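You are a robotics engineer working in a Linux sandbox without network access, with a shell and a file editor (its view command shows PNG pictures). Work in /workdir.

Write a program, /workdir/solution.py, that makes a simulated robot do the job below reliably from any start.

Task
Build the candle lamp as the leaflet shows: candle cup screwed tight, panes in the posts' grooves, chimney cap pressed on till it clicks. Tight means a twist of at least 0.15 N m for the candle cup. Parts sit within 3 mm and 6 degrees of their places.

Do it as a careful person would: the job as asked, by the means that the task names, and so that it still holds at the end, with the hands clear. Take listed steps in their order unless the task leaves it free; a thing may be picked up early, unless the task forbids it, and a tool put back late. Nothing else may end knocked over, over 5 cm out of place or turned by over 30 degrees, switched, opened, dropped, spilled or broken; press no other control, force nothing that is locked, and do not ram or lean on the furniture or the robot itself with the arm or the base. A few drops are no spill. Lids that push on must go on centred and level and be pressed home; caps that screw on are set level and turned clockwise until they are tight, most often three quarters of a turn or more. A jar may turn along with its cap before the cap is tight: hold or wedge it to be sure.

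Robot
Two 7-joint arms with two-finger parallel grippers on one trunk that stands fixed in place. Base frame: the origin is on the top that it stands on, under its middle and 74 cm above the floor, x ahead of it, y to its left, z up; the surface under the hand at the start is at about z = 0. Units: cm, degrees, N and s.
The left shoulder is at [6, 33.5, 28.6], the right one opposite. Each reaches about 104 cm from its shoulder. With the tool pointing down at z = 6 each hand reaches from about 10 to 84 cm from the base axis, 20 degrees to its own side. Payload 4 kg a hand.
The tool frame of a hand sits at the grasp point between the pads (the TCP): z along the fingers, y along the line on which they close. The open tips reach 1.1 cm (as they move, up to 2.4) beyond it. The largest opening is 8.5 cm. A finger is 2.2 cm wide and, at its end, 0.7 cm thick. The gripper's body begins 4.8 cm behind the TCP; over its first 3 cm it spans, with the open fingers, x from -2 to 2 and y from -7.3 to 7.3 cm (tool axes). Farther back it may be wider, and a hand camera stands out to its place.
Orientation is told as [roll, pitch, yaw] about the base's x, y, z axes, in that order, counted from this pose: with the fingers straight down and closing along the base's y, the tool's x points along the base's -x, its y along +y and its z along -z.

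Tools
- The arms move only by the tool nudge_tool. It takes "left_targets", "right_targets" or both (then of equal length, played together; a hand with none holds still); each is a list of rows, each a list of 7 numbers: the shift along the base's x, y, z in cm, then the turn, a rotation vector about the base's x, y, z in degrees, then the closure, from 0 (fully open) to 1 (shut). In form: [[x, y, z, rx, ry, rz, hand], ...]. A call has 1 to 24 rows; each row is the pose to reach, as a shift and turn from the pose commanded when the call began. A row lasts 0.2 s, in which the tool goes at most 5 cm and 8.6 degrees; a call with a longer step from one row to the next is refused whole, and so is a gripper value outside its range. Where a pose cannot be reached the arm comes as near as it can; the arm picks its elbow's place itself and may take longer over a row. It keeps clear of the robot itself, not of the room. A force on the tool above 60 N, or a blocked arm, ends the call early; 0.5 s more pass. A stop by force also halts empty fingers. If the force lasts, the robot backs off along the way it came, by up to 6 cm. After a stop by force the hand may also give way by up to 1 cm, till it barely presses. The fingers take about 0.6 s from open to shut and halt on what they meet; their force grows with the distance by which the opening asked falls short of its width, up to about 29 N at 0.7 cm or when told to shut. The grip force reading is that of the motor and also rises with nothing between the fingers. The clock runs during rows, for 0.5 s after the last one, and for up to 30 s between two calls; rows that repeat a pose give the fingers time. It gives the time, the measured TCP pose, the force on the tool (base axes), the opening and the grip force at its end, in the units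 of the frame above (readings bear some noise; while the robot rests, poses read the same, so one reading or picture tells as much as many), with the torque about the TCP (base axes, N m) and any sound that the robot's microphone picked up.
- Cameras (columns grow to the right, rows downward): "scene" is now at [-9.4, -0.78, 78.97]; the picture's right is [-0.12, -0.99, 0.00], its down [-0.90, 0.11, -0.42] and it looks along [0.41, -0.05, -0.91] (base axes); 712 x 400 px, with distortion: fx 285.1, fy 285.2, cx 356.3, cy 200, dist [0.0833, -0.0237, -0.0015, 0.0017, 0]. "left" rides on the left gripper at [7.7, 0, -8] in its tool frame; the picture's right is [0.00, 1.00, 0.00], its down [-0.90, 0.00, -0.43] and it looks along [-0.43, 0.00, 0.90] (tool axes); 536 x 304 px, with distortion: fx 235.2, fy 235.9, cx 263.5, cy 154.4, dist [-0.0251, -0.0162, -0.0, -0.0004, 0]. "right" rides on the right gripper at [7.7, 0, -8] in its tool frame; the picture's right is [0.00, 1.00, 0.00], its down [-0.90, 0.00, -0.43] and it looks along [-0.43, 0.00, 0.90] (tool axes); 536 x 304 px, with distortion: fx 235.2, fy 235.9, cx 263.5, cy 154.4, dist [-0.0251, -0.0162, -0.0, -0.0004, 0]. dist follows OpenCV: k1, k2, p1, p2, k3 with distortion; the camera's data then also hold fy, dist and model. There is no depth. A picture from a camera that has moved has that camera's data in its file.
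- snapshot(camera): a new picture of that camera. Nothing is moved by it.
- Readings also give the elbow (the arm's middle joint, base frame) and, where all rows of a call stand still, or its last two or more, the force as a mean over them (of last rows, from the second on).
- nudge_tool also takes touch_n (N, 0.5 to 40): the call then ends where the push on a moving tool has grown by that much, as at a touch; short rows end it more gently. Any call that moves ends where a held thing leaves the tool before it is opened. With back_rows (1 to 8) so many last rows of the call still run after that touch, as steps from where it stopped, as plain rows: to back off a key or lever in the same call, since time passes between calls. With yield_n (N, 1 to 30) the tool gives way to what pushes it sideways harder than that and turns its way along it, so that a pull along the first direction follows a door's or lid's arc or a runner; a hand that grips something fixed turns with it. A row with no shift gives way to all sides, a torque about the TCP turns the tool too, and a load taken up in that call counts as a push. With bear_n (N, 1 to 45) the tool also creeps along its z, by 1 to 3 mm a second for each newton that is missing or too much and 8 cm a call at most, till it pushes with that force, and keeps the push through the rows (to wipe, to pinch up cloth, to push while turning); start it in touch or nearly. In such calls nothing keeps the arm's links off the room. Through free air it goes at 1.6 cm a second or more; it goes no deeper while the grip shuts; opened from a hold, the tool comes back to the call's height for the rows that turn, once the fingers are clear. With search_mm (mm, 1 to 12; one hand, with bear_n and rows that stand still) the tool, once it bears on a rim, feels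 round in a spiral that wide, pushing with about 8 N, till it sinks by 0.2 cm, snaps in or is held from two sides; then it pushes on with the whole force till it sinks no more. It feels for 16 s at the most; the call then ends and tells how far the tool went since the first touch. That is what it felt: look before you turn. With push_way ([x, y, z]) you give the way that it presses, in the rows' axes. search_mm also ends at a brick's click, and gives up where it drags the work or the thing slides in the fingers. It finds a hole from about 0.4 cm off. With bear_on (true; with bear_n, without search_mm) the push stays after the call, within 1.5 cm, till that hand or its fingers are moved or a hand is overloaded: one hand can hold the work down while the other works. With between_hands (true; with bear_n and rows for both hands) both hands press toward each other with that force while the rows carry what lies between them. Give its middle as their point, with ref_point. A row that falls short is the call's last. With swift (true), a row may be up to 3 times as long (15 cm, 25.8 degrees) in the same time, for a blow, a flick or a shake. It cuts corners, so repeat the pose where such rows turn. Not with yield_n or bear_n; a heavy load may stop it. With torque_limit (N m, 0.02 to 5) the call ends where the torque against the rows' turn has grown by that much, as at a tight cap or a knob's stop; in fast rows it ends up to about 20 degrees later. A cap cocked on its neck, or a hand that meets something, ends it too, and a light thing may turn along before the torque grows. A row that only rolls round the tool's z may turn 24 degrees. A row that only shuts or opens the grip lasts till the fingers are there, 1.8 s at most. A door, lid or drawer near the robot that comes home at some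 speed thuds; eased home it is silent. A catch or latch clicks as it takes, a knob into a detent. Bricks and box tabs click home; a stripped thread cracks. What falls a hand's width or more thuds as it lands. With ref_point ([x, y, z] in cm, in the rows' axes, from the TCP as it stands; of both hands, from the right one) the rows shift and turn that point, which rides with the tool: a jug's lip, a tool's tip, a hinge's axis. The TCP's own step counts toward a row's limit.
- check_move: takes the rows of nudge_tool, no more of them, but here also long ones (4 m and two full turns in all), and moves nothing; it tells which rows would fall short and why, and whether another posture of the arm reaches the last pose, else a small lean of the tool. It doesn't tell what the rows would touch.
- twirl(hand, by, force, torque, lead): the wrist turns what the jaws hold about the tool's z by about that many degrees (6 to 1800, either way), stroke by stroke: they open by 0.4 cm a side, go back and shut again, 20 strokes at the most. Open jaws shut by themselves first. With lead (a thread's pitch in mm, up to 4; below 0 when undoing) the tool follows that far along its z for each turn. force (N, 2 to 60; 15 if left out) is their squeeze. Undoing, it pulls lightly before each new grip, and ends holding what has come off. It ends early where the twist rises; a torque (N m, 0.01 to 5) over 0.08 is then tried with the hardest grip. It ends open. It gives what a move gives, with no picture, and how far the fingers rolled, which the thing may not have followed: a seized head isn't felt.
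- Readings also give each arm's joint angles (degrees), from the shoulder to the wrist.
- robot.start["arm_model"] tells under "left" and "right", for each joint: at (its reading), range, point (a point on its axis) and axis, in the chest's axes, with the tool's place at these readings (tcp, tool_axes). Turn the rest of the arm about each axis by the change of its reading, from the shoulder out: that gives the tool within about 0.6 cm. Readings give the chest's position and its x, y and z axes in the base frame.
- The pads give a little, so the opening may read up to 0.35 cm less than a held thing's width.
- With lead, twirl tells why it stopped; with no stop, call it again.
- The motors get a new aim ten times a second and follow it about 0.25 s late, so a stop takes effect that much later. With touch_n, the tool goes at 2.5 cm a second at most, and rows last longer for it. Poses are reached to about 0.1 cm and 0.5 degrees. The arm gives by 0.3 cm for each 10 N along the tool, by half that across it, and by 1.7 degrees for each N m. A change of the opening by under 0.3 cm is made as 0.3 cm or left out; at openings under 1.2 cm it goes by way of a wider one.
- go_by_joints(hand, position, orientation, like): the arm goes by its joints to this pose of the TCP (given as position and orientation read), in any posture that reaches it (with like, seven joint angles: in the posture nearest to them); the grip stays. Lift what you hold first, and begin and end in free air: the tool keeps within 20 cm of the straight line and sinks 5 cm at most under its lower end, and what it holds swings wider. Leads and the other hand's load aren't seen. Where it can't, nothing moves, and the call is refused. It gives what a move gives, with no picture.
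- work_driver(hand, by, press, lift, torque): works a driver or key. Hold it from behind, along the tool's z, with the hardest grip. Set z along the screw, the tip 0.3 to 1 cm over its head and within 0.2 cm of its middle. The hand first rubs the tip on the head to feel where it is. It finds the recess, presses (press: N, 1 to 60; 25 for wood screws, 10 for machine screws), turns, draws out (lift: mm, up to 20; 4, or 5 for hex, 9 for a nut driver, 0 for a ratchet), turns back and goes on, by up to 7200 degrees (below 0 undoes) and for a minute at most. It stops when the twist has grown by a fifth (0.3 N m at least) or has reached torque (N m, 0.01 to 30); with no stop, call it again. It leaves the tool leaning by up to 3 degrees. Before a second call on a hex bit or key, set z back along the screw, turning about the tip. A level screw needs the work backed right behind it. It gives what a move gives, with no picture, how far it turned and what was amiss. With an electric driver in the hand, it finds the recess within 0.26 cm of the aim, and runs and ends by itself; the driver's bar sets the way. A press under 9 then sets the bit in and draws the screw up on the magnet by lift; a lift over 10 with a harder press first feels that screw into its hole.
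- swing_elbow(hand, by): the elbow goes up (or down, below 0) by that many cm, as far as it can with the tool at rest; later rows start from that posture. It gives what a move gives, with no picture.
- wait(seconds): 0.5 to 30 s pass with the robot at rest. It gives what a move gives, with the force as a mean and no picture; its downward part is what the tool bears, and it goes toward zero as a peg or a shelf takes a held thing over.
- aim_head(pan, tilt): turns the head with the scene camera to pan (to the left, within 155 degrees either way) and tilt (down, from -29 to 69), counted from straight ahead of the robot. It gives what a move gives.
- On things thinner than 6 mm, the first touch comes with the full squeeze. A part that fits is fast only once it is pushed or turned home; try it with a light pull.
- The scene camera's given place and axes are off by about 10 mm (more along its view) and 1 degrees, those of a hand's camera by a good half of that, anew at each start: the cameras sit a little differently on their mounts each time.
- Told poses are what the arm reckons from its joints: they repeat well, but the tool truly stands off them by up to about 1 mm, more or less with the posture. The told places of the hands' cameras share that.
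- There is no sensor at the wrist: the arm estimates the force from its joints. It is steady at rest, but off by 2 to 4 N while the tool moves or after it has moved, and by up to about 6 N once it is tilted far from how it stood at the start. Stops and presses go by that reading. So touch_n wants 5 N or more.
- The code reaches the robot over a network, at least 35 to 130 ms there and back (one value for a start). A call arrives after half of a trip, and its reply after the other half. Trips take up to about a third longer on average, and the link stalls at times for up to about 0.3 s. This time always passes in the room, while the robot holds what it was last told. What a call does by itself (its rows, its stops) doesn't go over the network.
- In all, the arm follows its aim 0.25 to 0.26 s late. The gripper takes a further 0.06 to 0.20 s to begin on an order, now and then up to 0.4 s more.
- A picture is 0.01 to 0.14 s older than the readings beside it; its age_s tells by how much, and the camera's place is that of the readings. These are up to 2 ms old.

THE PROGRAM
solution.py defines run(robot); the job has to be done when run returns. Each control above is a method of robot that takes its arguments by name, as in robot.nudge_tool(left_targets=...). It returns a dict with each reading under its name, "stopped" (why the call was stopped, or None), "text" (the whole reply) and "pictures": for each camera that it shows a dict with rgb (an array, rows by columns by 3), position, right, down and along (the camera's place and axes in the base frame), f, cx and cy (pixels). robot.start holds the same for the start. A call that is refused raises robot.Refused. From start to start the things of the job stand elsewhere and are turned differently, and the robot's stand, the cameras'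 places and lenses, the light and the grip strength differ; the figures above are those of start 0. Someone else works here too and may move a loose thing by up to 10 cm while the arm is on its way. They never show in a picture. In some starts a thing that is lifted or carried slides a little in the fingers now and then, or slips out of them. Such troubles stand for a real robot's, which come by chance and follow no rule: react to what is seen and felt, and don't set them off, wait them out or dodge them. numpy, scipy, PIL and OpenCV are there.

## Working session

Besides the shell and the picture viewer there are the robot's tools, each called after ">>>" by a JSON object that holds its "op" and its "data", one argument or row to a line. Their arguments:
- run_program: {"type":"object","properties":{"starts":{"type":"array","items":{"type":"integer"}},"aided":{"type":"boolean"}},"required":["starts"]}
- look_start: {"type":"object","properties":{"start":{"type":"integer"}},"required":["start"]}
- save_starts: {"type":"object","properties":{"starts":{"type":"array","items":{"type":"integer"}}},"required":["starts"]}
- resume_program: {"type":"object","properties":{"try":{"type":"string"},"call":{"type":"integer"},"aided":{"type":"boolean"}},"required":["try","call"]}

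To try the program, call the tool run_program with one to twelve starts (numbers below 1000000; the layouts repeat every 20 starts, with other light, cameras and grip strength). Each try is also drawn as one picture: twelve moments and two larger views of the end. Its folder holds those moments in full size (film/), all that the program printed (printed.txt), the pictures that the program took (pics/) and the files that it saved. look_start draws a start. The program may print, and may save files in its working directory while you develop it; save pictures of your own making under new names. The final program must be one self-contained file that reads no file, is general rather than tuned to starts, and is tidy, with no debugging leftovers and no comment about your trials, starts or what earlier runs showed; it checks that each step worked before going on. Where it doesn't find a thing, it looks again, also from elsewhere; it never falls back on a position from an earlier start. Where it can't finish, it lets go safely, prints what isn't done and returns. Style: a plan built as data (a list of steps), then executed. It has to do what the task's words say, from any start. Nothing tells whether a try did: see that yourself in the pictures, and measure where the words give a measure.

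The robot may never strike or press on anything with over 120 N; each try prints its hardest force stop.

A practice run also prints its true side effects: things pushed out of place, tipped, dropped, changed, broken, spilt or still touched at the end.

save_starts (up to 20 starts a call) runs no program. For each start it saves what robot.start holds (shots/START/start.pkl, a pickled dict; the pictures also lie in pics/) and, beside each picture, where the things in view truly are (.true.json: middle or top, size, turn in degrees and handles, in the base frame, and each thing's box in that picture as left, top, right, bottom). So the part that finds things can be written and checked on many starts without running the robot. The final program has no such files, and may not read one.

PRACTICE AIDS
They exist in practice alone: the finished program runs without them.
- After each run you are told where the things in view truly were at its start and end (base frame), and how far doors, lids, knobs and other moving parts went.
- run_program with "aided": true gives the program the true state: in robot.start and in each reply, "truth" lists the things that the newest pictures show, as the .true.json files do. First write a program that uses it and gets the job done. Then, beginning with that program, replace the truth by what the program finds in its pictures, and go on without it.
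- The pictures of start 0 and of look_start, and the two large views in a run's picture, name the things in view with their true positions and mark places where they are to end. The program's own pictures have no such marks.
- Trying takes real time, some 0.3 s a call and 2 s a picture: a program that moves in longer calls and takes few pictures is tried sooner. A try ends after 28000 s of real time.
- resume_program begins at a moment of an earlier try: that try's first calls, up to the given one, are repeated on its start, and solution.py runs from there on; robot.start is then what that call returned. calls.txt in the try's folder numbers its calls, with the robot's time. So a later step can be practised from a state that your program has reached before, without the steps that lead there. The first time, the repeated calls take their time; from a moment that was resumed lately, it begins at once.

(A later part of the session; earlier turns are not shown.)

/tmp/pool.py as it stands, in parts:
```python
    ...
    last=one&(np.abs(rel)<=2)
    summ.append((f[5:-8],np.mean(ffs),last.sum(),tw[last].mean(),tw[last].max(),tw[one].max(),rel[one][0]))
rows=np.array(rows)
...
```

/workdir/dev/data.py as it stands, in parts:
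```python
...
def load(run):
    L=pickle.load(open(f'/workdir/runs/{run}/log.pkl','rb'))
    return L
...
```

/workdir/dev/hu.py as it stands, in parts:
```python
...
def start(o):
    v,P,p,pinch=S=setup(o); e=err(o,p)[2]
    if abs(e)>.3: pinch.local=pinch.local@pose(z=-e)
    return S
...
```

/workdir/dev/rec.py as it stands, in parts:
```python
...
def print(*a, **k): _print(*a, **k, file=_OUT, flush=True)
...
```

```bash
cd /workdir && sed -i 's/    summ.append(/    if last.any(): summ.append(/' /tmp/pool.py && python3 /tmp/pool.py 2>/dev/null
```

```text
 -5..  1 deg before the end: n 210 twist 0.23 | while thread turns n  16 twist 0.31 +- 0.03
  1..  3 deg before the end: n 164 twist 0.22 | while thread turns n  20 twist 0.27 +- 0.02
  3..  6 deg before the end: n 106 twist 0.23 | while thread turns n  35 twist 0.28 +- 0.02
  6.. 10 deg before the end: n  66 twist 0.23 | while thread turns n  29 twist 0.27 +- 0.02
 10.. 15 deg before the end: n 127 twist 0.15 | while thread turns n  42 twist 0.15 +- 0.02
 15.. 20 deg before the end: n  61 twist 0.11 | while thread turns n  48 twist 0.11 +- 0.01
 20.. 25 deg before the end: n  31 twist 0.07 | while thread turns n  30 twist 0.07 +- 0.02
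 25.. 30 deg before the end: n  37 twist 0.03 | while thread turns n  36 twist 0.02 +- 0.01
 30.. 40 deg before the end: n  66 twist 0.02 | while thread turns n  63 twist 0.02 +- 0.01
 40.. 50 deg before the end: n  87 twist 0.01 | while thread turns n  86 twist 0.01 +- 0.01
 50.. 70 deg before the end: n  72 twist 0.02 | while thread turns n  70 twist 0.02 +- 0.01
 70..200 deg before the end: n   7 twist 0.02 | while thread turns n   6 twist 0.02 +- 0.02
028_start23 grip 26 n 1 mean 0.23 max 0.23 allmax 0.39 from 56
028_start29 grip 20 n 5 mean 0.15 max 0.20 allmax 0.20 from 48
028_start31 grip 20 n 8 mean 0.12 max 0.23 allmax 0.23 from 61
028_start32 grip 42 n 4 mean 0.22 max 0.30 allmax 0.43 from 57
028_start38 grip 22 n 4 mean 0.09 max 0.22 allmax 0.29 from 60
028_start39 grip 20 n 9 mean 0.17 max 0.29 allmax 0.29 from 48
029_start23 grip 26 n 14 mean 0.16 max 0.39 allmax 0.39 from 56
029_start27 grip 29 n 13 mean 0.20 max 0.46 allmax 0.46 from 56
029_start29 grip 20 n 7 mean 0.11 max 0.34 allmax 0.34 from 48
029_start30 grip 42 n 6 mean 0.34 max 0.58 allmax 0.58 from 58
029_start31 grip 20 n 2 mean 0.09 max 0.16 allmax 0.40 from 70
029_start35 grip 22 n 26 mean 0.14 max 0.35 allmax 0.35 from 55
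029_start38 grip 22 n 6 mean 0.17 max 0.24 allmax 0.34 from 58
029_start39 grip 20 n 2 mean 0.12 max 0.12 allmax 0.40 from 64
030_start29 grip 20 n 11 mean 0.18 max 0.35 allmax 0.35 from 62
030_start30 grip 42 n 7 mean 0.33 max 0.50 allmax 0.50 from 57
030_start38 grip 22 n 7 mean 0.16 max 0.31 allmax 0.32 from 59
030_start41 grip 36 n 4 mean 0.29 max 0.44 allmax 0.44 from 57
030_start42 grip 30 n 2 mean 0.28 max 0.34 allmax 0.45 from 59
030_start44 grip 27 n 2 mean 0.26 max 0.29 allmax 0.29 from 64
030_start45 grip 40 n 3 mean 0.43 max 0.45 allmax 0.46 from 59
030_start46 grip 37 n 4 mean 0.41 max 0.53 allmax 0.53 from 56
030_start48 grip 21 n 11 mean 0.22 max 0.37 allmax 0.37 from 52
030_start52 grip 30 n 13 mean 0.27 max 0.41 allmax 0.41 from 57
030_start53 grip 22 n 28 mean 0.20 max 0.36 allmax 0.36 from 61
030_start57 grip 42 n 1 mean 0.34 max 0.34 allmax 0.40 from 57
031_start60 grip 44 n 6 mean 0.35 max 0.56 allmax 0.56 from 57
031_start63 grip 26 n 3 mean 0.34 max 0.43 allmax 0.43 from 56
031_start67 grip 21 n 6 mean 0.11 max 0.26 allmax 0.32 from 50
031_start69 grip 43 n 4 mean 0.34 max 0.44 allmax 0.44 from 57
031_start70 grip 39 n 10 mean 0.19 max 0.36 allmax 0.39 from 58
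031_start71 grip 21 n 5 mean 0.17 max 0.25 allmax 0.25 from 57
031_start74 grip 33 n 3 mean 0.40 max 0.45 allmax 0.45 from 56
031_start75 grip 21 n 5 mean 0.20 max 0.30 allmax 0.30 from 56
031_start76 grip 30 n 12 mean 0.30 max 0.42 allmax 0.42 from 55
031_start77 grip 30 n 8 mean 0.28 max 0.40 allmax 0.40 from 56
031_start78 grip 26 n 7 mean 0.19 max 0.55 allmax 0.55 from 56
031_start79 grip 20 n 7 mean 0.23 max 0.32 allmax 0.32 from 65
032_start42 grip 30 n 5 mean 0.38 max 0.50 allmax 0.50 from 55
032_start70 grip 39 n 6 mean 0.30 max 0.44 allmax 0.44 from 57
032_start71 grip 21 n 7 mean 0.15 max 0.21 allmax 0.22 from 58
032_start76 grip 30 n 6 mean 0.27 max 0.39 allmax 0.39 from 55
033_start47 grip 42 n 5 mean 0.36 max 0.47 allmax 0.47 from 57
033_start56 grip 31 n 3 mean 0.35 max 0.45 allmax 0.45 from 56
033_start70 grip 39 n 5 mean 0.27 max 0.42 allmax 0.42 from 61
033_start71 grip 21 n 4 mean 0.16 max 0.27 allmax 0.27 from 49
034_start47 grip 42 n 5 mean 0.26 max 0.32 allmax 0.45 from 56
034_start51 grip 44 n 5 mean 0.29 max 0.40 allmax 0.52 from 61
036_start44 grip 27 n 5 mean 0.25 max 0.36 allmax 0.39 from 84
036_start48 grip 21 n 15 mean 0.15 max 0.40 allmax 0.40 from 38
036_start52 grip 30 n 10 mean 0.25 max 0.47 allmax 0.47 from 41
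036_start57 grip 42 n 8 mean 0.35 max 0.49 allmax 0.49 from 58
```

```bash
cd /workdir && cat > /tmp/pool2.py <<'E'
import pickle,glob,numpy as np
rows=[];summ=[]
for f in sorted(glob.glob('runs/0[23]*/log.pkl')):
    if int(f[5:8])<28: continue
    L=pickle.load(open(f,'rb'))
    E=[e for e in L if e.get('tag','').startswith('candle cup screwed') and e['kind']=='nudge_tool']
    R=[];base=[];ffs=[];tot=0;prev=None;ok=True
    for e in E:
        k=e['args']; s='left' if 'left_targets' in k else 'right'; r=e['reply']; t=np.array(k[s+'_targets'])
        T={x['name']:x for x in r.get('truth') or []}
        if 'candle cup' not in T or 'lamp foot' not in T:
            continue
        rel=T['candle cup']['yaw']-T['lamp foot']['yaw']; tw=r[s+'_wrist_torque'][2]
        if prev is not None: tot+=(prev-rel+60)%360-60
        prev=rel
        if t[-1,6]==1 and t[-1,5]<-3: R.append((tot,tw,len(t),T['lamp foot']['yaw'],r[s+'_contact_force'][2],r[s+'_grip_width'])); ffs.append(r[s+'_finger_force'])
        elif r[s+'_position'][2]<9: base.append(tw)
    if len(R)<8: continue
    R=np.array(R); g=np.mean(ffs); tw=R[:,1]-np.mean(base[-12:]); one=R[:,2]==1
    d=np.r_[0,np.diff(R[:,0])]
    for a,b,c,o in zip(R[:,0],tw,d,one):
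        if o: rows.append((a,b,c,g))
    summ.append((g,f[5:-8],R[one,0][0],tot,R[one,4][-6:].mean()))
rows=np.array(rows)
for lo in range(1030,1130,4):
    out=''
    for gl,gh in ((0,24),(24,34),(34,50)):
        t=(rows[:,0]>=lo)&(rows[:,0]<lo+4)&(rows[:,2]>=3)&(rows[:,3]>=gl)&(rows[:,3]<gh)
        out+=' | n %2d %5.2f +- %.2f'%(t.sum(),rows[t,1].mean() if t.any() else np.nan, rows[t,1].std()/max(1,t.sum())**.5 if t.any() else np.nan)
    print(lo,out)
for s in sorted(summ): print('grip %.0f %s first %d total %d Fz %.1f'%s)
E
python3 /tmp/pool2.py 2>/dev/null
```

```text
1030  | n  7  0.05 +- 0.03 | n  1  0.07 +- 0.00 | n  0   nan +- nan
1034  | n  5 -0.03 +- 0.01 | n  4 -0.02 +- 0.01 | n  0   nan +- nan
1038  | n 16  0.02 +- 0.02 | n 12 -0.00 +- 0.02 | n 15  0.03 +- 0.02
1042  | n  8  0.00 +- 0.02 | n  4 -0.02 +- 0.03 | n  1 -0.10 +- 0.00
1046  | n 18  0.02 +- 0.02 | n 12  0.02 +- 0.02 | n 15  0.03 +- 0.02
1050  | n  4  0.01 +- 0.03 | n  4 -0.08 +- 0.02 | n  1 -0.02 +- 0.00
1054  | n 16  0.03 +- 0.02 | n 12  0.02 +- 0.02 | n 15  0.02 +- 0.02
1058  | n  7  0.03 +- 0.03 | n  5 -0.01 +- 0.03 | n  1  0.06 +- 0.00
1062  | n 15  0.03 +- 0.02 | n 11 -0.02 +- 0.02 | n 15  0.00 +- 0.01
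1066  | n  9  0.01 +- 0.03 | n  6  0.03 +- 0.02 | n  1  0.10 +- 0.00
1070  | n 14  0.05 +- 0.02 | n 10  0.03 +- 0.04 | n 15  0.05 +- 0.02
1074  | n 13  0.08 +- 0.03 | n  9  0.12 +- 0.03 | n  4  0.07 +- 0.04
1078  | n 11  0.15 +- 0.02 | n 11  0.13 +- 0.02 | n 14  0.15 +- 0.01
1082  | n 17  0.20 +- 0.02 | n 10  0.17 +- 0.03 | n  7  0.15 +- 0.03
1086  | n 11  0.19 +- 0.03 | n  8  0.30 +- 0.04 | n 12  0.28 +- 0.02
1090  | n  4  0.23 +- 0.02 | n 12  0.31 +- 0.02 | n 12  0.36 +- 0.02
1094  | n  2  0.18 +- 0.02 | n  5  0.34 +- 0.04 | n 14  0.35 +- 0.02
1098  | n  3  0.16 +- 0.02 | n  1  0.22 +- 0.00 | n  2  0.46 +- 0.03
1102  | n  0   nan +- nan | n  3  0.32 +- 0.02 | n  0   nan +- nan
1106  | n  0   nan +- nan | n  0   nan +- nan | n  0   nan +- nan
1110  | n  0   nan +- nan | n  0   nan +- nan | n  0   nan +- nan
1114  | n  0   nan +- nan | n  0   nan +- nan | n  0   nan +- nan
1118  | n  0   nan +- nan | n  0   nan +- nan | n  0   nan +- nan
1122  | n  0   nan +- nan | n  0   nan +- nan | n  0   nan +- nan
1126  | n  0   nan +- nan | n  0   nan +- nan | n  0   nan +- nan
grip 20 029_start29 first 1041 total 1089 Fz 4.6
grip 20 029_start31 first 1028 total 1099 Fz 5.5
grip 20 030_start29 first 1038 total 1100 Fz 4.6
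grip 20 028_start39 first 1038 total 1087 Fz 5.9
grip 20 028_start31 first 1027 total 1088 Fz 4.1
grip 20 029_start39 first 1036 total 1100 Fz 6.4
grip 20 028_start29 first 1040 total 1088 Fz 5.8
grip 20 031_start79 first 1022 total 1087 Fz 4.1
grip 21 031_start75 first 1034 total 1091 Fz 7.2
grip 21 033_start71 first 1040 total 1089 Fz 6.1
grip 21 031_start71 first 1032 total 1089 Fz 5.3
grip 21 031_start67 first 1038 total 1088 Fz 5.7
grip 21 036_start48 first 1039 total 1077 Fz 3.4
grip 21 032_start71 first 1031 total 1089 Fz 6.2
grip 21 030_start48 first 1038 total 1091 Fz 4.9
grip 22 030_start53 first 1033 total 1095 Fz 8.4
grip 22 030_start38 first 1031 total 1090 Fz 6.7
grip 22 029_start38 first 1031 total 1449 Fz 7.1
grip 22 029_start35 first 1035 total 1090 Fz 6.7
grip 22 028_start38 first 1030 total 1090 Fz 7.7
grip 26 029_start23 first 1037 total 1093 Fz 6.2
grip 26 028_start23 first 1038 total 1094 Fz 6.2
grip 26 031_start78 first 1036 total 1092 Fz 6.6
grip 26 031_start63 first 1038 total 1093 Fz 6.2
grip 27 030_start44 first 1039 total 1103 Fz 6.7
grip 27 036_start44 first 1022 total 1106 Fz 8.0
grip 29 029_start27 first 1036 total 1093 Fz 6.0
grip 30 032_start76 first 1040 total 1095 Fz 6.3
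grip 30 030_start52 first 1039 total 1096 Fz 7.1
grip 30 031_start77 first 1040 total 1097 Fz 6.9
grip 30 030_start42 first 1037 total 1096 Fz 9.4
grip 30 031_start76 first 1040 total 1095 Fz 5.6
grip 30 036_start52 first 1040 total 1081 Fz 6.7
grip 30 032_start42 first 1039 total 1095 Fz 8.8
grip 31 033_start56 first 1039 total 1095 Fz 8.5
grip 33 031_start74 first 1040 total 1097 Fz 6.5
grip 36 030_start41 first 1038 total 1095 Fz 6.6
grip 37 030_start46 first 1039 total 1096 Fz 4.9
grip 39 032_start70 first 1039 total 1096 Fz 4.8
grip 39 033_start70 first 1039 total 1100 Fz 4.5
grip 39 031_start70 first 1040 total 1098 Fz 4.7
grip 40 030_start45 first 1039 total 1098 Fz 5.5
grip 42 034_start47 first 1040 total 1097 Fz 5.6
grip 42 030_start57 first 1040 total 1097 Fz 9.7
grip 42 030_start30 first 1043 total 1100 Fz 9.0
grip 42 029_start30 first 1040 total 1098 Fz 9.0
grip 42 028_start32 first 1040 total 1097 Fz 10.8
grip 42 036_start57 first 1040 total 1098 Fz 7.4
grip 42 033_start47 first 1040 total 1097 Fz 8.6
grip 43 031_start69 first 1040 total 1097 Fz 6.2
grip 44 031_start60 first 1041 total 1098 Fz 7.1
grip 44 034_start51 first 1039 total 1100 Fz 8.6
```

```bash
cd /workdir && cat > solution.py <<'E'
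def run(robot):
    T = {t['name']: t['yaw'] for t in robot.start['truth']}
    print('REL', (T['candle cup'] - T['lamp foot']) % 360)
E
```

```text
(no output)
```

>>> {"op": "resume_program", "data": {
  "try": "037_start217",
  "call": 68,
  "aided": true
}}

```text
start 217: the program ran to its end; ended at 133 s after 0 calls; force stops 0; side effects: none; picture: runs/041_start217/film.png
truly, at the start (base frame, cm): lamp foot middle [29.5, -8.0, 1.7], turned -90.0 degrees; drip dish middle [42.8, -2.2, 0.5], turned 44.0 degrees; lamp candle middle [9.9, -0.2, 2.5], turned 26.0 degrees; grooved post middle [19.5, 1.8, 8.2], turned 89.0 degrees; grooved post middle [24.5, 5.7, 8.2], turned 179.0 degrees; grooved post middle [29.5, 1.6, 8.2], turned 89.0 degrees; grooved post middle [34.5, 5.6, 8.2], turned 89.0 degrees; amber pane middle [15.2, -20.5, 6.9], turned -89.0 degrees; amber pane middle [20.4, -20.4, 6.9], turned -89.0 degrees; amber pane middle [25.2, -20.3, 6.9], turned -89.0 degrees; amber pane middle [30.2, -20.2, 6.9], turned -89.0 degrees; lamp top frame middle [20.6, -36.1, 0.6], turned -3.0 degrees; lamp roof middle [37.7, 18.6, 3.3], turned -96.0 degrees; candle cup middle [40.7, -18.6, 1.5], turned 168.0 degrees; chimney cap middle [11.4, 11.0, 1.1], turned 129.0 degrees; lamp leaflet middle [59.4, -8.0, 13.3], turned -90.0 degrees
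truly, at the end (base frame, cm): lamp foot middle [29.5, -8.1, 1.7], turned -90.0 degrees; drip dish middle [29.5, -8.1, 2.5], turned 44.0 degrees; lamp candle middle [9.9, -0.2, 2.5], turned 26.0 degrees; grooved post middle [19.5, 1.8, 8.2], turned 89.0 degrees; grooved post middle [24.5, 5.7, 8.2], turned 179.0 degrees; grooved post middle [29.5, 1.6, 8.2], turned 89.0 degrees; grooved post middle [34.5, 5.6, 8.2], turned 89.0 degrees; amber pane middle [15.2, -20.5, 6.9], turned -89.0 degrees; amber pane middle [20.4, -20.4, 6.9], turned -89.0 degrees; amber pane middle [25.2, -20.3, 6.9], turned -89.0 degrees; amber pane middle [30.2, -20.2, 6.9], turned -89.0 degrees; lamp top frame middle [20.6, -36.1, 0.6], turned -3.0 degrees; lamp roof middle [37.7, 18.6, 3.3], turned -96.0 degrees; candle cup middle [29.5, -8.1, 4.0], turned 167.0 degrees; chimney cap middle [11.4, 11.0, 1.1], turned 129.0 degrees; post holder middle [27.0, 3.7, 1.2], turned -91.0 degrees
REL 257.0
```

>>> {"op": "resume_program", "data": {
  "try": "037_start210",
  "call": 62,
  "aided": true
}}

```text
start 210: the program ran to its end; ended at 126 s after 0 calls; force stops 0; side effects: none; picture: runs/042_start210/film.png
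truly, at the start (base frame, cm): lamp foot middle [29.9, -36.9, 1.7], turned -97.0 degrees; drip dish middle [40.8, -30.2, 0.5], turned -91.0 degrees; lamp candle middle [54.5, -11.6, 2.5], turned -148.0 degrees; grooved post middle [13.4, -26.6, 8.2], turned 93.0 degrees; grooved post middle [18.1, -22.4, 8.2], turned -177.0 degrees; grooved post middle [23.4, -26.1, 8.2], turned 93.0 degrees; grooved post middle [28.1, -21.8, 8.2], turned 93.0 degrees; amber pane middle [23.9, -51.3, 6.9], turned -90.0 degrees; amber pane middle [29.1, -51.3, 6.9], turned -90.0 degrees; amber pane middle [33.9, -51.3, 6.9], turned -90.0 degrees; amber pane middle [38.9, -51.3, 6.9], turned -90.0 degrees; lamp top frame middle [10.9, -50.2, 0.6], turned 163.0 degrees; lamp roof middle [38.5, -12.2, 3.3], turned -92.0 degrees; candle cup middle [43.6, -37.3, 1.5], turned -148.0 degrees; chimney cap middle [25.1, -62.9, 1.1], turned -153.0 degrees; fondue fork middle [26.6, -4.8, 9.3], turned -90.0 degrees
truly, at the end (base frame, cm): lamp foot middle [29.9, -36.8, 1.7], turned -97.0 degrees; drip dish middle [30.0, -36.8, 2.5], turned -138.0 degrees; lamp candle middle [54.5, -11.6, 2.5], turned -148.0 degrees; grooved post middle [13.4, -26.6, 8.2], turned 93.0 degrees; grooved post middle [18.1, -22.4, 8.2], turned -177.0 degrees; grooved post middle [23.4, -26.1, 8.2], turned 93.0 degrees; grooved post middle [28.1, -21.8, 8.2], turned 93.0 degrees; amber pane middle [23.9, -51.3, 6.9], turned -90.0 degrees; amber pane middle [29.1, -51.3, 6.9], turned -90.0 degrees; amber pane middle [33.9, -51.3, 6.9], turned -90.0 degrees; amber pane middle [38.9, -51.3, 6.9], turned -90.0 degrees; lamp top frame middle [10.9, -50.2, 0.6], turned 163.0 degrees; lamp roof middle [38.5, -12.2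, 3.3], turned -92.0 degrees; candle cup middle [29.9, -36.8, 4.0], turned -155.0 degrees; chimney cap middle [25.1, -62.9, 1.1], turned -153.0 degrees; pane holder middle [31.5, -51.3, 1.4], turned -90.0 degrees
REL 302.0
```

>>> {"op": "resume_program", "data": {
  "try": "037_start213",
  "call": 63,
  "aided": true
}}

```text
start 213: the program ran to its end; ended at 128 s after 0 calls; force stops 0; side effects: none; picture: runs/043_start213/film.png
truly, at the start (base frame, cm): lamp foot middle [35.9, -37.6, 1.7], turned 85.0 degrees; drip dish middle [41.4, -23.9, 0.5], turned 87.0 degrees; lamp candle middle [37.4, -62.6, 2.5], turned -35.0 degrees; grooved post middle [18.9, -27.3, 8.2], turned 90.0 degrees; grooved post middle [23.8, -23.3, 8.2], turned -180.0 degrees; grooved post middle [28.9, -27.2, 8.2], turned 90.0 degrees; grooved post middle [33.8, -23.2, 8.2], turned 90.0 degrees; amber pane middle [23.9, -52.8, 6.9], turned -90.0 degrees; amber pane middle [29.1, -52.8, 6.9], turned -90.0 degrees; amber pane middle [33.9, -52.8, 6.9], turned -90.0 degrees; amber pane middle [38.9, -52.8, 6.9], turned -90.0 degrees; lamp top frame middle [11.1, -61.5, 0.6], turned -22.0 degrees; lamp roof middle [39.5, -12.4, 3.3], turned -86.0 degrees; candle cup middle [27.9, -14.9, 1.5], turned -144.0 degrees; chimney cap middle [14.1, -43.7, 1.1], turned 179.0 degrees; carousel platter middle [24.0, -79.0, 9.3], turned -90.0 degrees
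truly, at the end (base frame, cm): lamp foot middle [35.9, -37.6, 1.7], turned 85.0 degrees; drip dish middle [35.8, -37.6, 2.5], turned 41.0 degrees; lamp candle middle [37.4, -62.6, 2.5], turned -35.0 degrees; grooved post middle [18.9, -27.3, 8.2], turned 90.0 degrees; grooved post middle [23.8, -23.3, 8.2], turned -180.0 degrees; grooved post middle [28.9, -27.2, 8.2], turned 90.0 degrees; grooved post middle [33.8, -23.2, 8.2], turned 90.0 degrees; amber pane middle [23.9, -52.8, 6.9], turned -90.0 degrees; amber pane middle [29.1, -52.8, 6.9], turned -90.0 degrees; amber pane middle [33.9, -52.8, 6.9], turned -90.0 degrees; amber pane middle [38.9, -52.8, 6.9], turned -90.0 degrees; lamp top frame middle [11.1, -61.5, 0.6], turned -22.0 degrees; lamp roof middle [39.5, -12.4, 3.3], turned -86.0 degrees; candle cup middle [35.9, -37.6, 4.0], turned -149.0 degrees; chimney cap middle [14.1, -43.7, 1.1], turned 179.0 degrees; post holder middle [26.4, -25.2, 1.2], turned -90.0 degrees
REL 126.0
```

>>> {"op": "resume_program", "data": {
  "try": "037_start218",
  "call": 62,
  "aided": true
}}

```text
start 218: the program ran to its end; ended at 125 s after 0 calls; force stops 0; side effects: none; picture: runs/044_start218/film.png
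truly, at the start (base frame, cm): lamp foot middle [26.4, -36.6, 1.7], turned -86.0 degrees; drip dish middle [43.9, -34.1, 0.5], turned -154.0 degrees; lamp candle middle [37.2, -35.4, 2.5], turned -10.0 degrees; grooved post middle [12.9, -26.7, 8.2], turned 89.0 degrees; grooved post middle [18.0, -22.8, 8.2], turned 179.0 degrees; grooved post middle [22.9, -26.9, 8.2], turned 89.0 degrees; grooved post middle [28.0, -23.0, 8.2], turned 89.0 degrees; amber pane middle [23.9, -51.8, 6.9], turned -89.0 degrees; amber pane middle [29.2, -51.7, 6.9], turned -89.0 degrees; amber pane middle [33.9, -51.6, 6.9], turned -89.0 degrees; amber pane middle [38.9, -51.6, 6.9], turned -89.0 degrees; lamp top frame middle [9.4, -61.9, 0.6], turned -142.0 degrees; lamp roof middle [37.6, -12.2, 3.3], turned -97.0 degrees; candle cup middle [44.4, -42.6, 1.5], turned 67.0 degrees; fondue fork middle [26.6, -4.8, 9.3], turned -90.0 degrees; fondue fork middle [26.6, 0.8, 9.3], turned -90.0 degrees
truly, at the end (base frame, cm): lamp foot middle [26.3, -36.5, 1.7], turned -86.0 degrees; drip dish middle [26.4, -36.6, 2.5], turned -130.0 degrees; lamp candle middle [37.2, -35.4, 2.5], turned -10.0 degrees; grooved post middle [12.9, -26.7, 8.2], turned 89.0 degrees; grooved post middle [18.0, -22.8, 8.2], turned 179.0 degrees; grooved post middle [22.9, -26.9, 8.2], turned 89.0 degrees; grooved post middle [28.0, -23.0, 8.2], turned 89.0 degrees; amber pane middle [23.9, -51.8, 6.9], turned -89.0 degrees; amber pane middle [29.2, -51.7, 6.9], turned -89.0 degrees; amber pane middle [33.9, -51.6, 6.9], turned -89.0 degrees; amber pane middle [38.9, -51.6, 6.9], turned -89.0 degrees; lamp top frame middle [9.4, -61.9, 0.6], turned -142.0 degrees; lamp roof middle [37.6, -12.2, 3.3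], turned -97.0 degrees; candle cup middle [26.3, -36.5, 4.0], turned -5.0 degrees; chimney cap middle [11.4, -46.0, 1.1], turned 31.0 degrees; post holder middle [20.5, -24.9, 1.2], turned -91.0 degrees
REL 81.0
```

>>> {"op": "resume_program", "data": {
  "try": "037_start211",
  "call": 62,
  "aided": true
}}

```text
start 211: the program ran to its end; ended at 124 s after 0 calls; force stops 0; side effects: none; picture: runs/045_start211/film.png
truly, at the start (base frame, cm): lamp foot middle [36.1, -38.9, 1.7], turned -8.0 degrees; drip dish middle [23.4, -39.4, 0.5], turned 61.0 degrees; lamp candle middle [27.0, -65.4, 2.5], turned 54.0 degrees; grooved post middle [25.5, -28.2, 8.2], turned 88.0 degrees; grooved post middle [30.6, -24.3, 8.2], turned 178.0 degrees; grooved post middle [35.5, -28.5, 8.2], turned 88.0 degrees; grooved post middle [40.6, -24.7, 8.2], turned 88.0 degrees; amber pane middle [24.4, -51.5, 6.9], turned -90.0 degrees; amber pane middle [29.6, -51.5, 6.9], turned -90.0 degrees; amber pane middle [34.4, -51.6, 6.9], turned -90.0 degrees; amber pane middle [39.4, -51.6, 6.9], turned -90.0 degrees; lamp top frame middle [10.0, -62.0, 0.6], turned -138.0 degrees; lamp roof middle [37.9, -14.1, 3.3], turned -89.0 degrees; candle cup middle [13.5, -24.1, 1.5], turned -22.0 degrees; chimney cap middle [15.0, -36.5, 1.1], turned -141.0 degrees; lamp leaflet middle [57.2, -30.4, 13.3], turned -92.0 degrees
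truly, at the end (base frame, cm): lamp foot middle [36.1, -38.8, 1.7], turned -8.0 degrees; drip dish middle [36.0, -38.8, 2.5], turned 73.0 degrees; lamp candle middle [27.0, -65.4, 2.5], turned 54.0 degrees; grooved post middle [25.5, -28.2, 8.2], turned 88.0 degrees; grooved post middle [30.6, -24.3, 8.2], turned 178.0 degrees; grooved post middle [35.5, -28.5, 8.2], turned 88.0 degrees; grooved post middle [40.6, -24.7, 8.2], turned 88.0 degrees; amber pane middle [24.4, -51.5, 6.9], turned -90.0 degrees; amber pane middle [29.6, -51.5, 6.9], turned -90.0 degrees; amber pane middle [34.4, -51.6, 6.9], turned -90.0 degrees; amber pane middle [39.4, -51.6, 6.9], turned -90.0 degrees; lamp top frame middle [10.0, -62.0, 0.6], turned -138.0 degrees; lamp roof middle [37.9, -14.1, 3.3], turned -89.0 degrees; candle cup middle [36.1, -38.8, 4.0], turned -29.0 degrees; chimney cap middle [15.0, -36.5, 1.1], turned -141.0 degrees; post holder middle [33.1, -26.4, 1.2], turned -92.0 degrees
REL 339.0
```

>>> {"op": "resume_program", "data": {
  "try": "037_start211",
  "call": 147,
  "aided": true
}}

```text
start 211: the program ran to its end; ended at 265 s after 0 calls; force stops 0; side effects: none; picture: runs/046_start211/film.png
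truly, at the start (base frame, cm): lamp foot middle [36.1, -38.9, 1.7], turned -8.0 degrees; drip dish middle [23.4, -39.4, 0.5], turned 61.0 degrees; lamp candle middle [27.0, -65.4, 2.5], turned 54.0 degrees; grooved post middle [25.5, -28.2, 8.2], turned 88.0 degrees; grooved post middle [30.6, -24.3, 8.2], turned 178.0 degrees; grooved post middle [35.5, -28.5, 8.2], turned 88.0 degrees; grooved post middle [40.6, -24.7, 8.2], turned 88.0 degrees; amber pane middle [24.4, -51.5, 6.9], turned -90.0 degrees; amber pane middle [29.6, -51.5, 6.9], turned -90.0 degrees; amber pane middle [34.4, -51.6, 6.9], turned -90.0 degrees; amber pane middle [39.4, -51.6, 6.9], turned -90.0 degrees; lamp top frame middle [10.0, -62.0, 0.6], turned -138.0 degrees; lamp roof middle [37.9, -14.1, 3.3], turned -89.0 degrees; candle cup middle [13.5, -24.1, 1.5], turned -22.0 degrees; chimney cap middle [15.0, -36.5, 1.1], turned -141.0 degrees; lamp leaflet middle [57.2, -30.4, 13.3], turned -92.0 degrees
truly, at the end (base frame, cm): lamp foot middle [36.1, -38.7, 1.7], turned -16.0 degrees; drip dish middle [36.1, -38.7, 2.4], turned 66.0 degrees; lamp candle middle [27.0, -65.4, 2.5], turned 54.0 degrees; grooved post middle [25.5, -28.2, 8.2], turned 88.0 degrees; grooved post middle [30.6, -24.3, 8.2], turned 178.0 degrees; grooved post middle [35.5, -28.5, 8.2], turned 88.0 degrees; grooved post middle [40.6, -24.7, 8.2], turned 88.0 degrees; amber pane middle [24.4, -51.5, 6.9], turned -90.0 degrees; amber pane middle [29.6, -51.5, 6.9], turned -90.0 degrees; amber pane middle [34.4, -51.6, 6.9], turned -90.0 degrees; amber pane middle [39.4, -51.6, 6.9], turned -90.0 degrees; lamp top frame middle [10.0, -62.0, 0.6], turned -138.0 degrees; lamp roof middle [37.9, -14.1,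 3.3], turned -89.0 degrees; candle cup middle [36.1, -38.7, 3.7], turned -52.0 degrees; chimney cap middle [15.0, -36.5, 1.1], turned -141.0 degrees; post holder middle [33.1, -26.4, 1.2], turned -92.0 degrees
REL 324.0
```

>>> {"op": "resume_program", "data": {
  "try": "037_start212",
  "call": 70,
  "aided": true
}}

```text
start 212: the program ran to its end; ended at 146 s after 0 calls; force stops 0; side effects: none; picture: runs/047_start212/film.png
truly, at the start (base frame, cm): lamp foot middle [29.5, -8.0, 1.7], turned -90.0 degrees; drip dish middle [44.3, -0.6, 0.5], turned -91.0 degrees; lamp candle middle [45.2, -33.1, 2.5], turned -172.0 degrees; grooved post middle [19.7, 2.2, 8.2], turned 87.0 degrees; grooved post middle [24.9, 5.9, 8.2], turned 177.0 degrees; grooved post middle [29.7, 1.7, 8.2], turned 87.0 degrees; grooved post middle [34.9, 5.4, 8.2], turned 87.0 degrees; amber pane middle [22.3, -19.8, 6.9], turned -93.0 degrees; amber pane middle [27.5, -20.1, 6.9], turned -93.0 degrees; amber pane middle [32.3, -20.3, 6.9], turned -93.0 degrees; amber pane middle [37.3, -20.6, 6.9], turned -93.0 degrees; lamp top frame middle [23.1, -35.7, 0.6], turned -92.0 degrees; lamp roof middle [37.5, 17.8, 3.3], turned -86.0 degrees; candle cup middle [44.0, 7.3, 1.5], turned -158.0 degrees; chimney cap middle [42.3, -10.9, 1.1], turned -76.0 degrees; lamp leaflet middle [59.9, -6.7, 13.3], turned -89.0 degrees
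truly, at the end (base frame, cm): lamp foot middle [29.5, -8.1, 1.7], turned -90.0 degrees; drip dish middle [29.4, -8.1, 2.5], turned -91.0 degrees; lamp candle middle [45.2, -33.1, 2.5], turned -172.0 degrees; grooved post middle [19.7, 2.2, 8.2], turned 87.0 degrees; grooved post middle [24.9, 5.9, 8.2], turned 177.0 degrees; grooved post middle [29.7, 1.7, 8.2], turned 87.0 degrees; grooved post middle [34.9, 5.4, 8.2], turned 87.0 degrees; amber pane middle [22.3, -19.8, 6.9], turned -93.0 degrees; amber pane middle [27.5, -20.1, 6.9], turned -93.0 degrees; amber pane middle [32.3, -20.3, 6.9], turned -93.0 degrees; amber pane middle [37.3, -20.6, 6.9], turned -93.0 degrees; lamp top frame middle [23.1, -35.7, 0.6], turned -92.0 degrees; lamp roof middle [37.5, 17.8, 3.3], turned -86.0 degrees; candle cup middle [29.5, -8.1, 4.0], turned -158.0 degrees; chimney cap middle [42.3, -10.9, 1.1], turned -76.0 degrees; pane holder middle [29.9, -20.2, 1.4], turned -93.0 degrees
REL 292.0
```

>>> {"op": "resume_program", "data": {
  "try": "037_start212",
  "call": 172,
  "aided": true
}}

```text
start 212: the program ran to its end; ended at 309 s after 0 calls; force stops 0; side effects: none; picture: runs/048_start212/film.png
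truly, at the start (base frame, cm): lamp foot middle [29.5, -8.0, 1.7], turned -90.0 degrees; drip dish middle [44.3, -0.6, 0.5], turned -91.0 degrees; lamp candle middle [45.2, -33.1, 2.5], turned -172.0 degrees; grooved post middle [19.7, 2.2, 8.2], turned 87.0 degrees; grooved post middle [24.9, 5.9, 8.2], turned 177.0 degrees; grooved post middle [29.7, 1.7, 8.2], turned 87.0 degrees; grooved post middle [34.9, 5.4, 8.2], turned 87.0 degrees; amber pane middle [22.3, -19.8, 6.9], turned -93.0 degrees; amber pane middle [27.5, -20.1, 6.9], turned -93.0 degrees; amber pane middle [32.3, -20.3, 6.9], turned -93.0 degrees; amber pane middle [37.3, -20.6, 6.9], turned -93.0 degrees; lamp top frame middle [23.1, -35.7, 0.6], turned -92.0 degrees; lamp roof middle [37.5, 17.8, 3.3], turned -86.0 degrees; candle cup middle [44.0, 7.3, 1.5], turned -158.0 degrees; chimney cap middle [42.3, -10.9, 1.1], turned -76.0 degrees; lamp leaflet middle [59.9, -6.7, 13.3], turned -89.0 degrees
truly, at the end (base frame, cm): lamp foot middle [29.6, -8.1, 1.7], turned -103.0 degrees; drip dish middle [29.5, -8.1, 2.4], turned -104.0 degrees; lamp candle middle [45.2, -33.1, 2.5], turned -172.0 degrees; grooved post middle [19.7, 2.2, 8.2], turned 87.0 degrees; grooved post middle [24.9, 5.9, 8.2], turned 177.0 degrees; grooved post middle [29.7, 1.7, 8.2], turned 87.0 degrees; grooved post middle [34.9, 5.4, 8.2], turned 87.0 degrees; amber pane middle [22.3, -19.8, 6.9], turned -93.0 degrees; amber pane middle [27.5, -20.1, 6.9], turned -93.0 degrees; amber pane middle [32.3, -20.3, 6.9], turned -93.0 degrees; amber pane middle [37.3, -20.6, 6.9], turned -93.0 degrees; lamp top frame middle [23.1, -35.7, 0.6], turned -92.0 degrees; lamp roof middle [37.5, 17.8, 3.3], turned -86.0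 degrees; candle cup middle [29.6, -8.1, 3.7], turned 178.0 degrees; chimney cap middle [42.3, -10.9, 1.1], turned -76.0 degrees; pane holder middle [29.9, -20.2, 1.4], turned -93.0 degrees
REL 281.0
```

>>> {"op": "resume_program", "data": {
  "try": "037_start214",
  "call": 76,
  "aided": true
}}

```text
start 214: the program ran to its end; ended at 158 s after 0 calls; force stops 0; side effects: none; picture: runs/049_start214/film.png
truly, at the start (base frame, cm): lamp foot middle [31.3, 1.1, 1.7], turned -89.0 degrees; drip dish middle [45.0, 14.5, 0.5], turned -109.0 degrees; lamp candle middle [43.2, 1.0, 2.5], turned 67.0 degrees; grooved post middle [21.3, 11.5, 8.2], turned 89.0 degrees; grooved post middle [26.4, 15.4, 8.2], turned 179.0 degrees; grooved post middle [31.3, 11.2, 8.2], turned 89.0 degrees; grooved post middle [36.4, 15.1, 8.2], turned 89.0 degrees; amber pane middle [22.6, -11.4, 6.9], turned -88.0 degrees; amber pane middle [27.9, -11.3, 6.9], turned -88.0 degrees; amber pane middle [32.6, -11.1, 6.9], turned -88.0 degrees; amber pane middle [37.6, -11.0, 6.9], turned -88.0 degrees; lamp top frame middle [10.7, -16.6, 0.6], turned -64.0 degrees; lamp roof middle [37.5, 27.6, 3.3], turned -86.0 degrees; candle cup middle [15.7, 8.6, 1.5], turned 24.0 degrees; chimney cap middle [25.2, 22.8, 1.1], turned -28.0 degrees; lamp leaflet middle [59.9, 1.5, 13.3], turned -89.0 degrees
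truly, at the end (base frame, cm): lamp foot middle [31.3, 1.0, 1.7], turned -89.0 degrees; drip dish middle [31.4, 1.0, 2.5], turned 53.0 degrees; lamp candle middle [43.2, 1.0, 2.5], turned 67.0 degrees; grooved post middle [21.3, 11.5, 8.2], turned 89.0 degrees; grooved post middle [26.4, 15.4, 8.2], turned 179.0 degrees; grooved post middle [31.3, 11.2, 8.2], turned 89.0 degrees; grooved post middle [36.4, 15.1, 8.2], turned 89.0 degrees; amber pane middle [22.6, -11.4, 6.9], turned -88.0 degrees; amber pane middle [27.9, -11.3, 6.9], turned -88.0 degrees; amber pane middle [32.6, -11.1, 6.9], turned -88.0 degrees; amber pane middle [37.6, -11.0, 6.9], turned -88.0 degrees; lamp top frame middle [10.7, -16.6, 0.6], turned -64.0 degrees; lamp roof middle [37.5, 27.6, 3.3], turned -86.0 degrees; candle cup middle [31.3, 1.0, 4.0], turned 65.0 degrees; chimney cap middle [25.2, 22.8, 1.1], turned -28.0 degrees; pane holder middle [30.3, -11.2, 1.4], turned -88.0 degrees
REL 154.0
```

>>> {"op": "resume_program", "data": {
  "try": "037_start214",
  "call": 136,
  "aided": true
}}

```text
start 214: the program ran to its end; ended at 270 s after 0 calls; force stops 0; side effects: none; picture: runs/050_start214/film.png
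truly, at the start (base frame, cm): lamp foot middle [31.3, 1.1, 1.7], turned -89.0 degrees; drip dish middle [45.0, 14.5, 0.5], turned -109.0 degrees; lamp candle middle [43.2, 1.0, 2.5], turned 67.0 degrees; grooved post middle [21.3, 11.5, 8.2], turned 89.0 degrees; grooved post middle [26.4, 15.4, 8.2], turned 179.0 degrees; grooved post middle [31.3, 11.2, 8.2], turned 89.0 degrees; grooved post middle [36.4, 15.1, 8.2], turned 89.0 degrees; amber pane middle [22.6, -11.4, 6.9], turned -88.0 degrees; amber pane middle [27.9, -11.3, 6.9], turned -88.0 degrees; amber pane middle [32.6, -11.1, 6.9], turned -88.0 degrees; amber pane middle [37.6, -11.0, 6.9], turned -88.0 degrees; lamp top frame middle [10.7, -16.6, 0.6], turned -64.0 degrees; lamp roof middle [37.5, 27.6, 3.3], turned -86.0 degrees; candle cup middle [15.7, 8.6, 1.5], turned 24.0 degrees; chimney cap middle [25.2, 22.8, 1.1], turned -28.0 degrees; lamp leaflet middle [59.9, 1.5, 13.3], turned -89.0 degrees
truly, at the end (base frame, cm): lamp foot middle [31.6, 1.1, 1.7], turned -98.0 degrees; drip dish middle [31.7, 1.2, 2.4], turned 44.0 degrees; lamp candle middle [43.2, 1.0, 2.5], turned 67.0 degrees; grooved post middle [21.3, 11.5, 8.2], turned 89.0 degrees; grooved post middle [26.4, 15.4, 8.2], turned 179.0 degrees; grooved post middle [31.3, 11.2, 8.2], turned 89.0 degrees; grooved post middle [36.4, 15.1, 8.2], turned 89.0 degrees; amber pane middle [22.6, -11.4, 6.9], turned -88.0 degrees; amber pane middle [27.9, -11.3, 6.9], turned -88.0 degrees; amber pane middle [32.6, -11.1, 6.9], turned -88.0 degrees; amber pane middle [37.6, -11.0, 6.9], turned -88.0 degrees; lamp top frame middle [10.7, -16.6, 0.6], turned -64.0 degrees; lamp roof middle [37.5, 27.6, 3.3], turned -86.0 degrees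; candle cup middle [31.6, 1.1, 3.7], turned 42.0 degrees; chimney cap middle [25.2, 22.8, 1.1], turned -28.0 degrees; pane holder middle [30.3, -11.2, 1.4], turned -88.0 degrees
REL 140.0
```

>>> {"op": "resume_program", "data": {
  "try": "037_start215",
  "call": 70,
  "aided": true
}}

```text
start 215: the program ran to its end; ended at 138 s after 0 calls; force stops 0; side effects: none; picture: runs/051_start215/film.png
truly, at the start (base frame, cm): lamp foot middle [29.5, 2.0, 1.7], turned -90.0 degrees; drip dish middle [40.4, 12.3, 0.5], turned -118.0 degrees; lamp candle middle [33.7, -21.1, 2.5], turned 61.0 degrees; grooved post middle [18.1, 11.4, 8.2], turned 89.0 degrees; grooved post middle [23.2, 15.3, 8.2], turned 179.0 degrees; grooved post middle [28.1, 11.2, 8.2], turned 89.0 degrees; grooved post middle [33.2, 15.1, 8.2], turned 89.0 degrees; amber pane middle [21.4, -11.2, 6.9], turned -87.0 degrees; amber pane middle [26.6, -10.9, 6.9], turned -87.0 degrees; amber pane middle [31.4, -10.6, 6.9], turned -87.0 degrees; amber pane middle [36.4, -10.4, 6.9], turned -87.0 degrees; lamp top frame middle [19.5, -25.0, 0.6], turned -117.0 degrees; lamp roof middle [41.0, 25.9, 3.3], turned -88.0 degrees; candle cup middle [43.5, -19.6, 1.5], turned 7.0 degrees; chimney cap middle [45.2, -12.6, 1.1], turned 86.0 degrees; fondue fork middle [26.6, 35.2, 9.3], turned -90.0 degrees
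truly, at the end (base frame, cm): lamp foot middle [29.5, 2.0, 1.7], turned -90.0 degrees; drip dish middle [29.5, 2.0, 2.5], turned -97.0 degrees; lamp candle middle [33.7, -21.1, 2.5], turned 61.0 degrees; grooved post middle [18.1, 11.4, 8.2], turned 89.0 degrees; grooved post middle [23.2, 15.3, 8.2], turned 179.0 degrees; grooved post middle [28.1, 11.2, 8.2], turned 89.0 degrees; grooved post middle [33.2, 15.1, 8.2], turned 89.0 degrees; amber pane middle [21.4, -11.2, 6.9], turned -87.0 degrees; amber pane middle [26.6, -10.9, 6.9], turned -87.0 degrees; amber pane middle [31.4, -10.6, 6.9], turned -87.0 degrees; amber pane middle [36.4, -10.4, 6.9], turned -87.0 degrees; lamp top frame middle [19.5, -25.0, 0.6], turned -117.0 degrees; lamp roof middle [41.0, 25.9, 3.3], turned -88.0 degrees; candle cup middle [29.5, 2.0, 4.0], turned 7.0 degrees; chimney cap middle [45.2, -12.6, 1.1], turned 86.0 degrees; post holder middle [25.7, 13.2, 1.2], turned -91.0 degrees
REL 97.0
```

>>> {"op": "resume_program", "data": {
  "try": "037_start215",
  "call": 133,
  "aided": true
}}

```text
start 215: the program ran to its end; ended at 256 s after 0 calls; force stops 0; side effects: none; picture: runs/052_start215/film.png
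truly, at the start (base frame, cm): lamp foot middle [29.5, 2.0, 1.7], turned -90.0 degrees; drip dish middle [40.4, 12.3, 0.5], turned -118.0 degrees; lamp candle middle [33.7, -21.1, 2.5], turned 61.0 degrees; grooved post middle [18.1, 11.4, 8.2], turned 89.0 degrees; grooved post middle [23.2, 15.3, 8.2], turned 179.0 degrees; grooved post middle [28.1, 11.2, 8.2], turned 89.0 degrees; grooved post middle [33.2, 15.1, 8.2], turned 89.0 degrees; amber pane middle [21.4, -11.2, 6.9], turned -87.0 degrees; amber pane middle [26.6, -10.9, 6.9], turned -87.0 degrees; amber pane middle [31.4, -10.6, 6.9], turned -87.0 degrees; amber pane middle [36.4, -10.4, 6.9], turned -87.0 degrees; lamp top frame middle [19.5, -25.0, 0.6], turned -117.0 degrees; lamp roof middle [41.0, 25.9, 3.3], turned -88.0 degrees; candle cup middle [43.5, -19.6, 1.5], turned 7.0 degrees; chimney cap middle [45.2, -12.6, 1.1], turned 86.0 degrees; fondue fork middle [26.6, 35.2, 9.3], turned -90.0 degrees
truly, at the end (base frame, cm): lamp foot middle [29.5, 2.0, 1.7], turned -109.0 degrees; drip dish middle [29.6, 2.0, 2.4], turned -117.0 degrees; lamp candle middle [33.7, -21.1, 2.5], turned 61.0 degrees; grooved post middle [18.1, 11.4, 8.2], turned 89.0 degrees; grooved post middle [23.2, 15.3, 8.2], turned 179.0 degrees; grooved post middle [28.1, 11.2, 8.2], turned 89.0 degrees; grooved post middle [33.2, 15.1, 8.2], turned 89.0 degrees; amber pane middle [21.4, -11.2, 6.9], turned -87.0 degrees; amber pane middle [26.6, -10.9, 6.9], turned -87.0 degrees; amber pane middle [31.4, -10.6, 6.9], turned -87.0 degrees; amber pane middle [36.4, -10.4, 6.9], turned -87.0 degrees; lamp top frame middle [19.5, -25.0, 0.6], turned -117.0 degrees; lamp roof middle [41.0, 25.9, 3.3], turned -88.0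 degrees; candle cup middle [29.5, 2.0, 3.7], turned -29.0 degrees; chimney cap middle [45.2, -12.6, 1.1], turned 86.0 degrees; post holder middle [25.7, 13.2, 1.2], turned -91.0 degrees
REL 80.0
```

>>> {"op": "resume_program", "data": {
  "try": "037_start216",
  "call": 68,
  "aided": true
}}

```text
start 216: the program ran to its end; ended at 138 s after 0 calls; force stops 0; side effects: none; picture: runs/053_start216/film.png
truly, at the start (base frame, cm): lamp foot middle [29.5, -3.0, 1.7], turned -90.0 degrees; drip dish middle [43.7, -2.7, 0.5], turned -94.0 degrees; lamp candle middle [51.2, 22.1, 2.5], turned 88.0 degrees; grooved post middle [19.4, 6.1, 8.2], turned 90.0 degrees; grooved post middle [24.3, 10.1, 8.2], turned -180.0 degrees; grooved post middle [29.4, 6.1, 8.2], turned 90.0 degrees; grooved post middle [34.3, 10.1, 8.2], turned 90.0 degrees; amber pane middle [29.2, -15.7, 6.9], turned -93.0 degrees; amber pane middle [34.4, -15.9, 6.9], turned -93.0 degrees; amber pane middle [39.2, -16.1, 6.9], turned -93.0 degrees; amber pane middle [44.2, -16.3, 6.9], turned -93.0 degrees; lamp top frame middle [11.7, -13.0, 0.6], turned -139.0 degrees; lamp roof middle [38.5, 22.8, 3.3], turned -92.0 degrees; candle cup middle [42.9, 12.1, 1.5], turned -46.0 degrees; chimney cap middle [27.8, 21.0, 1.1], turned 161.0 degrees; lamp leaflet middle [58.6, -2.7, 13.3], turned -89.0 degrees
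truly, at the end (base frame, cm): lamp foot middle [29.5, -3.1, 1.7], turned -90.0 degrees; drip dish middle [29.5, -3.1, 2.5], turned -94.0 degrees; lamp candle middle [51.2, 22.1, 2.5], turned 88.0 degrees; grooved post middle [19.4, 6.1, 8.2], turned 90.0 degrees; grooved post middle [24.3, 10.1, 8.2], turned -180.0 degrees; grooved post middle [29.4, 6.1, 8.2], turned 90.0 degrees; grooved post middle [34.3, 10.1, 8.2], turned 90.0 degrees; amber pane middle [29.2, -15.7, 6.9], turned -93.0 degrees; amber pane middle [34.4, -15.9, 6.9], turned -93.0 degrees; amber pane middle [39.2, -16.1, 6.9], turned -93.0 degrees; amber pane middle [44.2, -16.3, 6.9], turned -93.0 degrees; lamp top frame middle [11.7, -13.0, 0.6], turned -139.0 degrees; lamp roof middle [38.5, 22.8, 3.3], turned -92.0 degrees; candle cup middle [29.5, -3.1, 4.0], turned -46.0 degrees; chimney cap middle [27.8, 21.0, 1.1], turned 161.0 degrees; post holder middle [26.8, 8.1, 1.2], turned -90.0 degrees
REL 44.0
```

>>> {"op": "resume_program", "data": {
  "try": "037_start216",
  "call": 133,
  "aided": true
}}

```text
start 216: the program ran to its end; ended at 257 s after 0 calls; force stops 0; side effects: none; picture: runs/054_start216/film.png
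truly, at the start (base frame, cm): lamp foot middle [29.5, -3.0, 1.7], turned -90.0 degrees; drip dish middle [43.7, -2.7, 0.5], turned -94.0 degrees; lamp candle middle [51.2, 22.1, 2.5], turned 88.0 degrees; grooved post middle [19.4, 6.1, 8.2], turned 90.0 degrees; grooved post middle [24.3, 10.1, 8.2], turned -180.0 degrees; grooved post middle [29.4, 6.1, 8.2], turned 90.0 degrees; grooved post middle [34.3, 10.1, 8.2], turned 90.0 degrees; amber pane middle [29.2, -15.7, 6.9], turned -93.0 degrees; amber pane middle [34.4, -15.9, 6.9], turned -93.0 degrees; amber pane middle [39.2, -16.1, 6.9], turned -93.0 degrees; amber pane middle [44.2, -16.3, 6.9], turned -93.0 degrees; lamp top frame middle [11.7, -13.0, 0.6], turned -139.0 degrees; lamp roof middle [38.5, 22.8, 3.3], turned -92.0 degrees; candle cup middle [42.9, 12.1, 1.5], turned -46.0 degrees; chimney cap middle [27.8, 21.0, 1.1], turned 161.0 degrees; lamp leaflet middle [58.6, -2.7, 13.3], turned -89.0 degrees
truly, at the end (base frame, cm): lamp foot middle [29.5, -3.2, 1.7], turned -96.0 degrees; drip dish middle [29.5, -3.2, 2.4], turned -100.0 degrees; lamp candle middle [51.2, 22.1, 2.5], turned 88.0 degrees; grooved post middle [19.4, 6.1, 8.2], turned 90.0 degrees; grooved post middle [24.3, 10.1, 8.2], turned -180.0 degrees; grooved post middle [29.4, 6.1, 8.2], turned 90.0 degrees; grooved post middle [34.3, 10.1, 8.2], turned 90.0 degrees; amber pane middle [29.2, -15.7, 6.9], turned -93.0 degrees; amber pane middle [34.4, -15.9, 6.9], turned -93.0 degrees; amber pane middle [39.2, -16.1, 6.9], turned -93.0 degrees; amber pane middle [44.2, -16.3, 6.9], turned -93.0 degrees; lamp top frame middle [11.7, -13.0, 0.6], turned -139.0 degrees; lamp roof middle [38.5, 22.8, 3.3], turned -92.0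 degrees; candle cup middle [29.5, -3.2, 3.7], turned -66.0 degrees; chimney cap middle [27.8, 21.0, 1.1], turned 161.0 degrees; post holder middle [26.8, 8.1, 1.2], turned -90.0 degrees
REL 30.0
```

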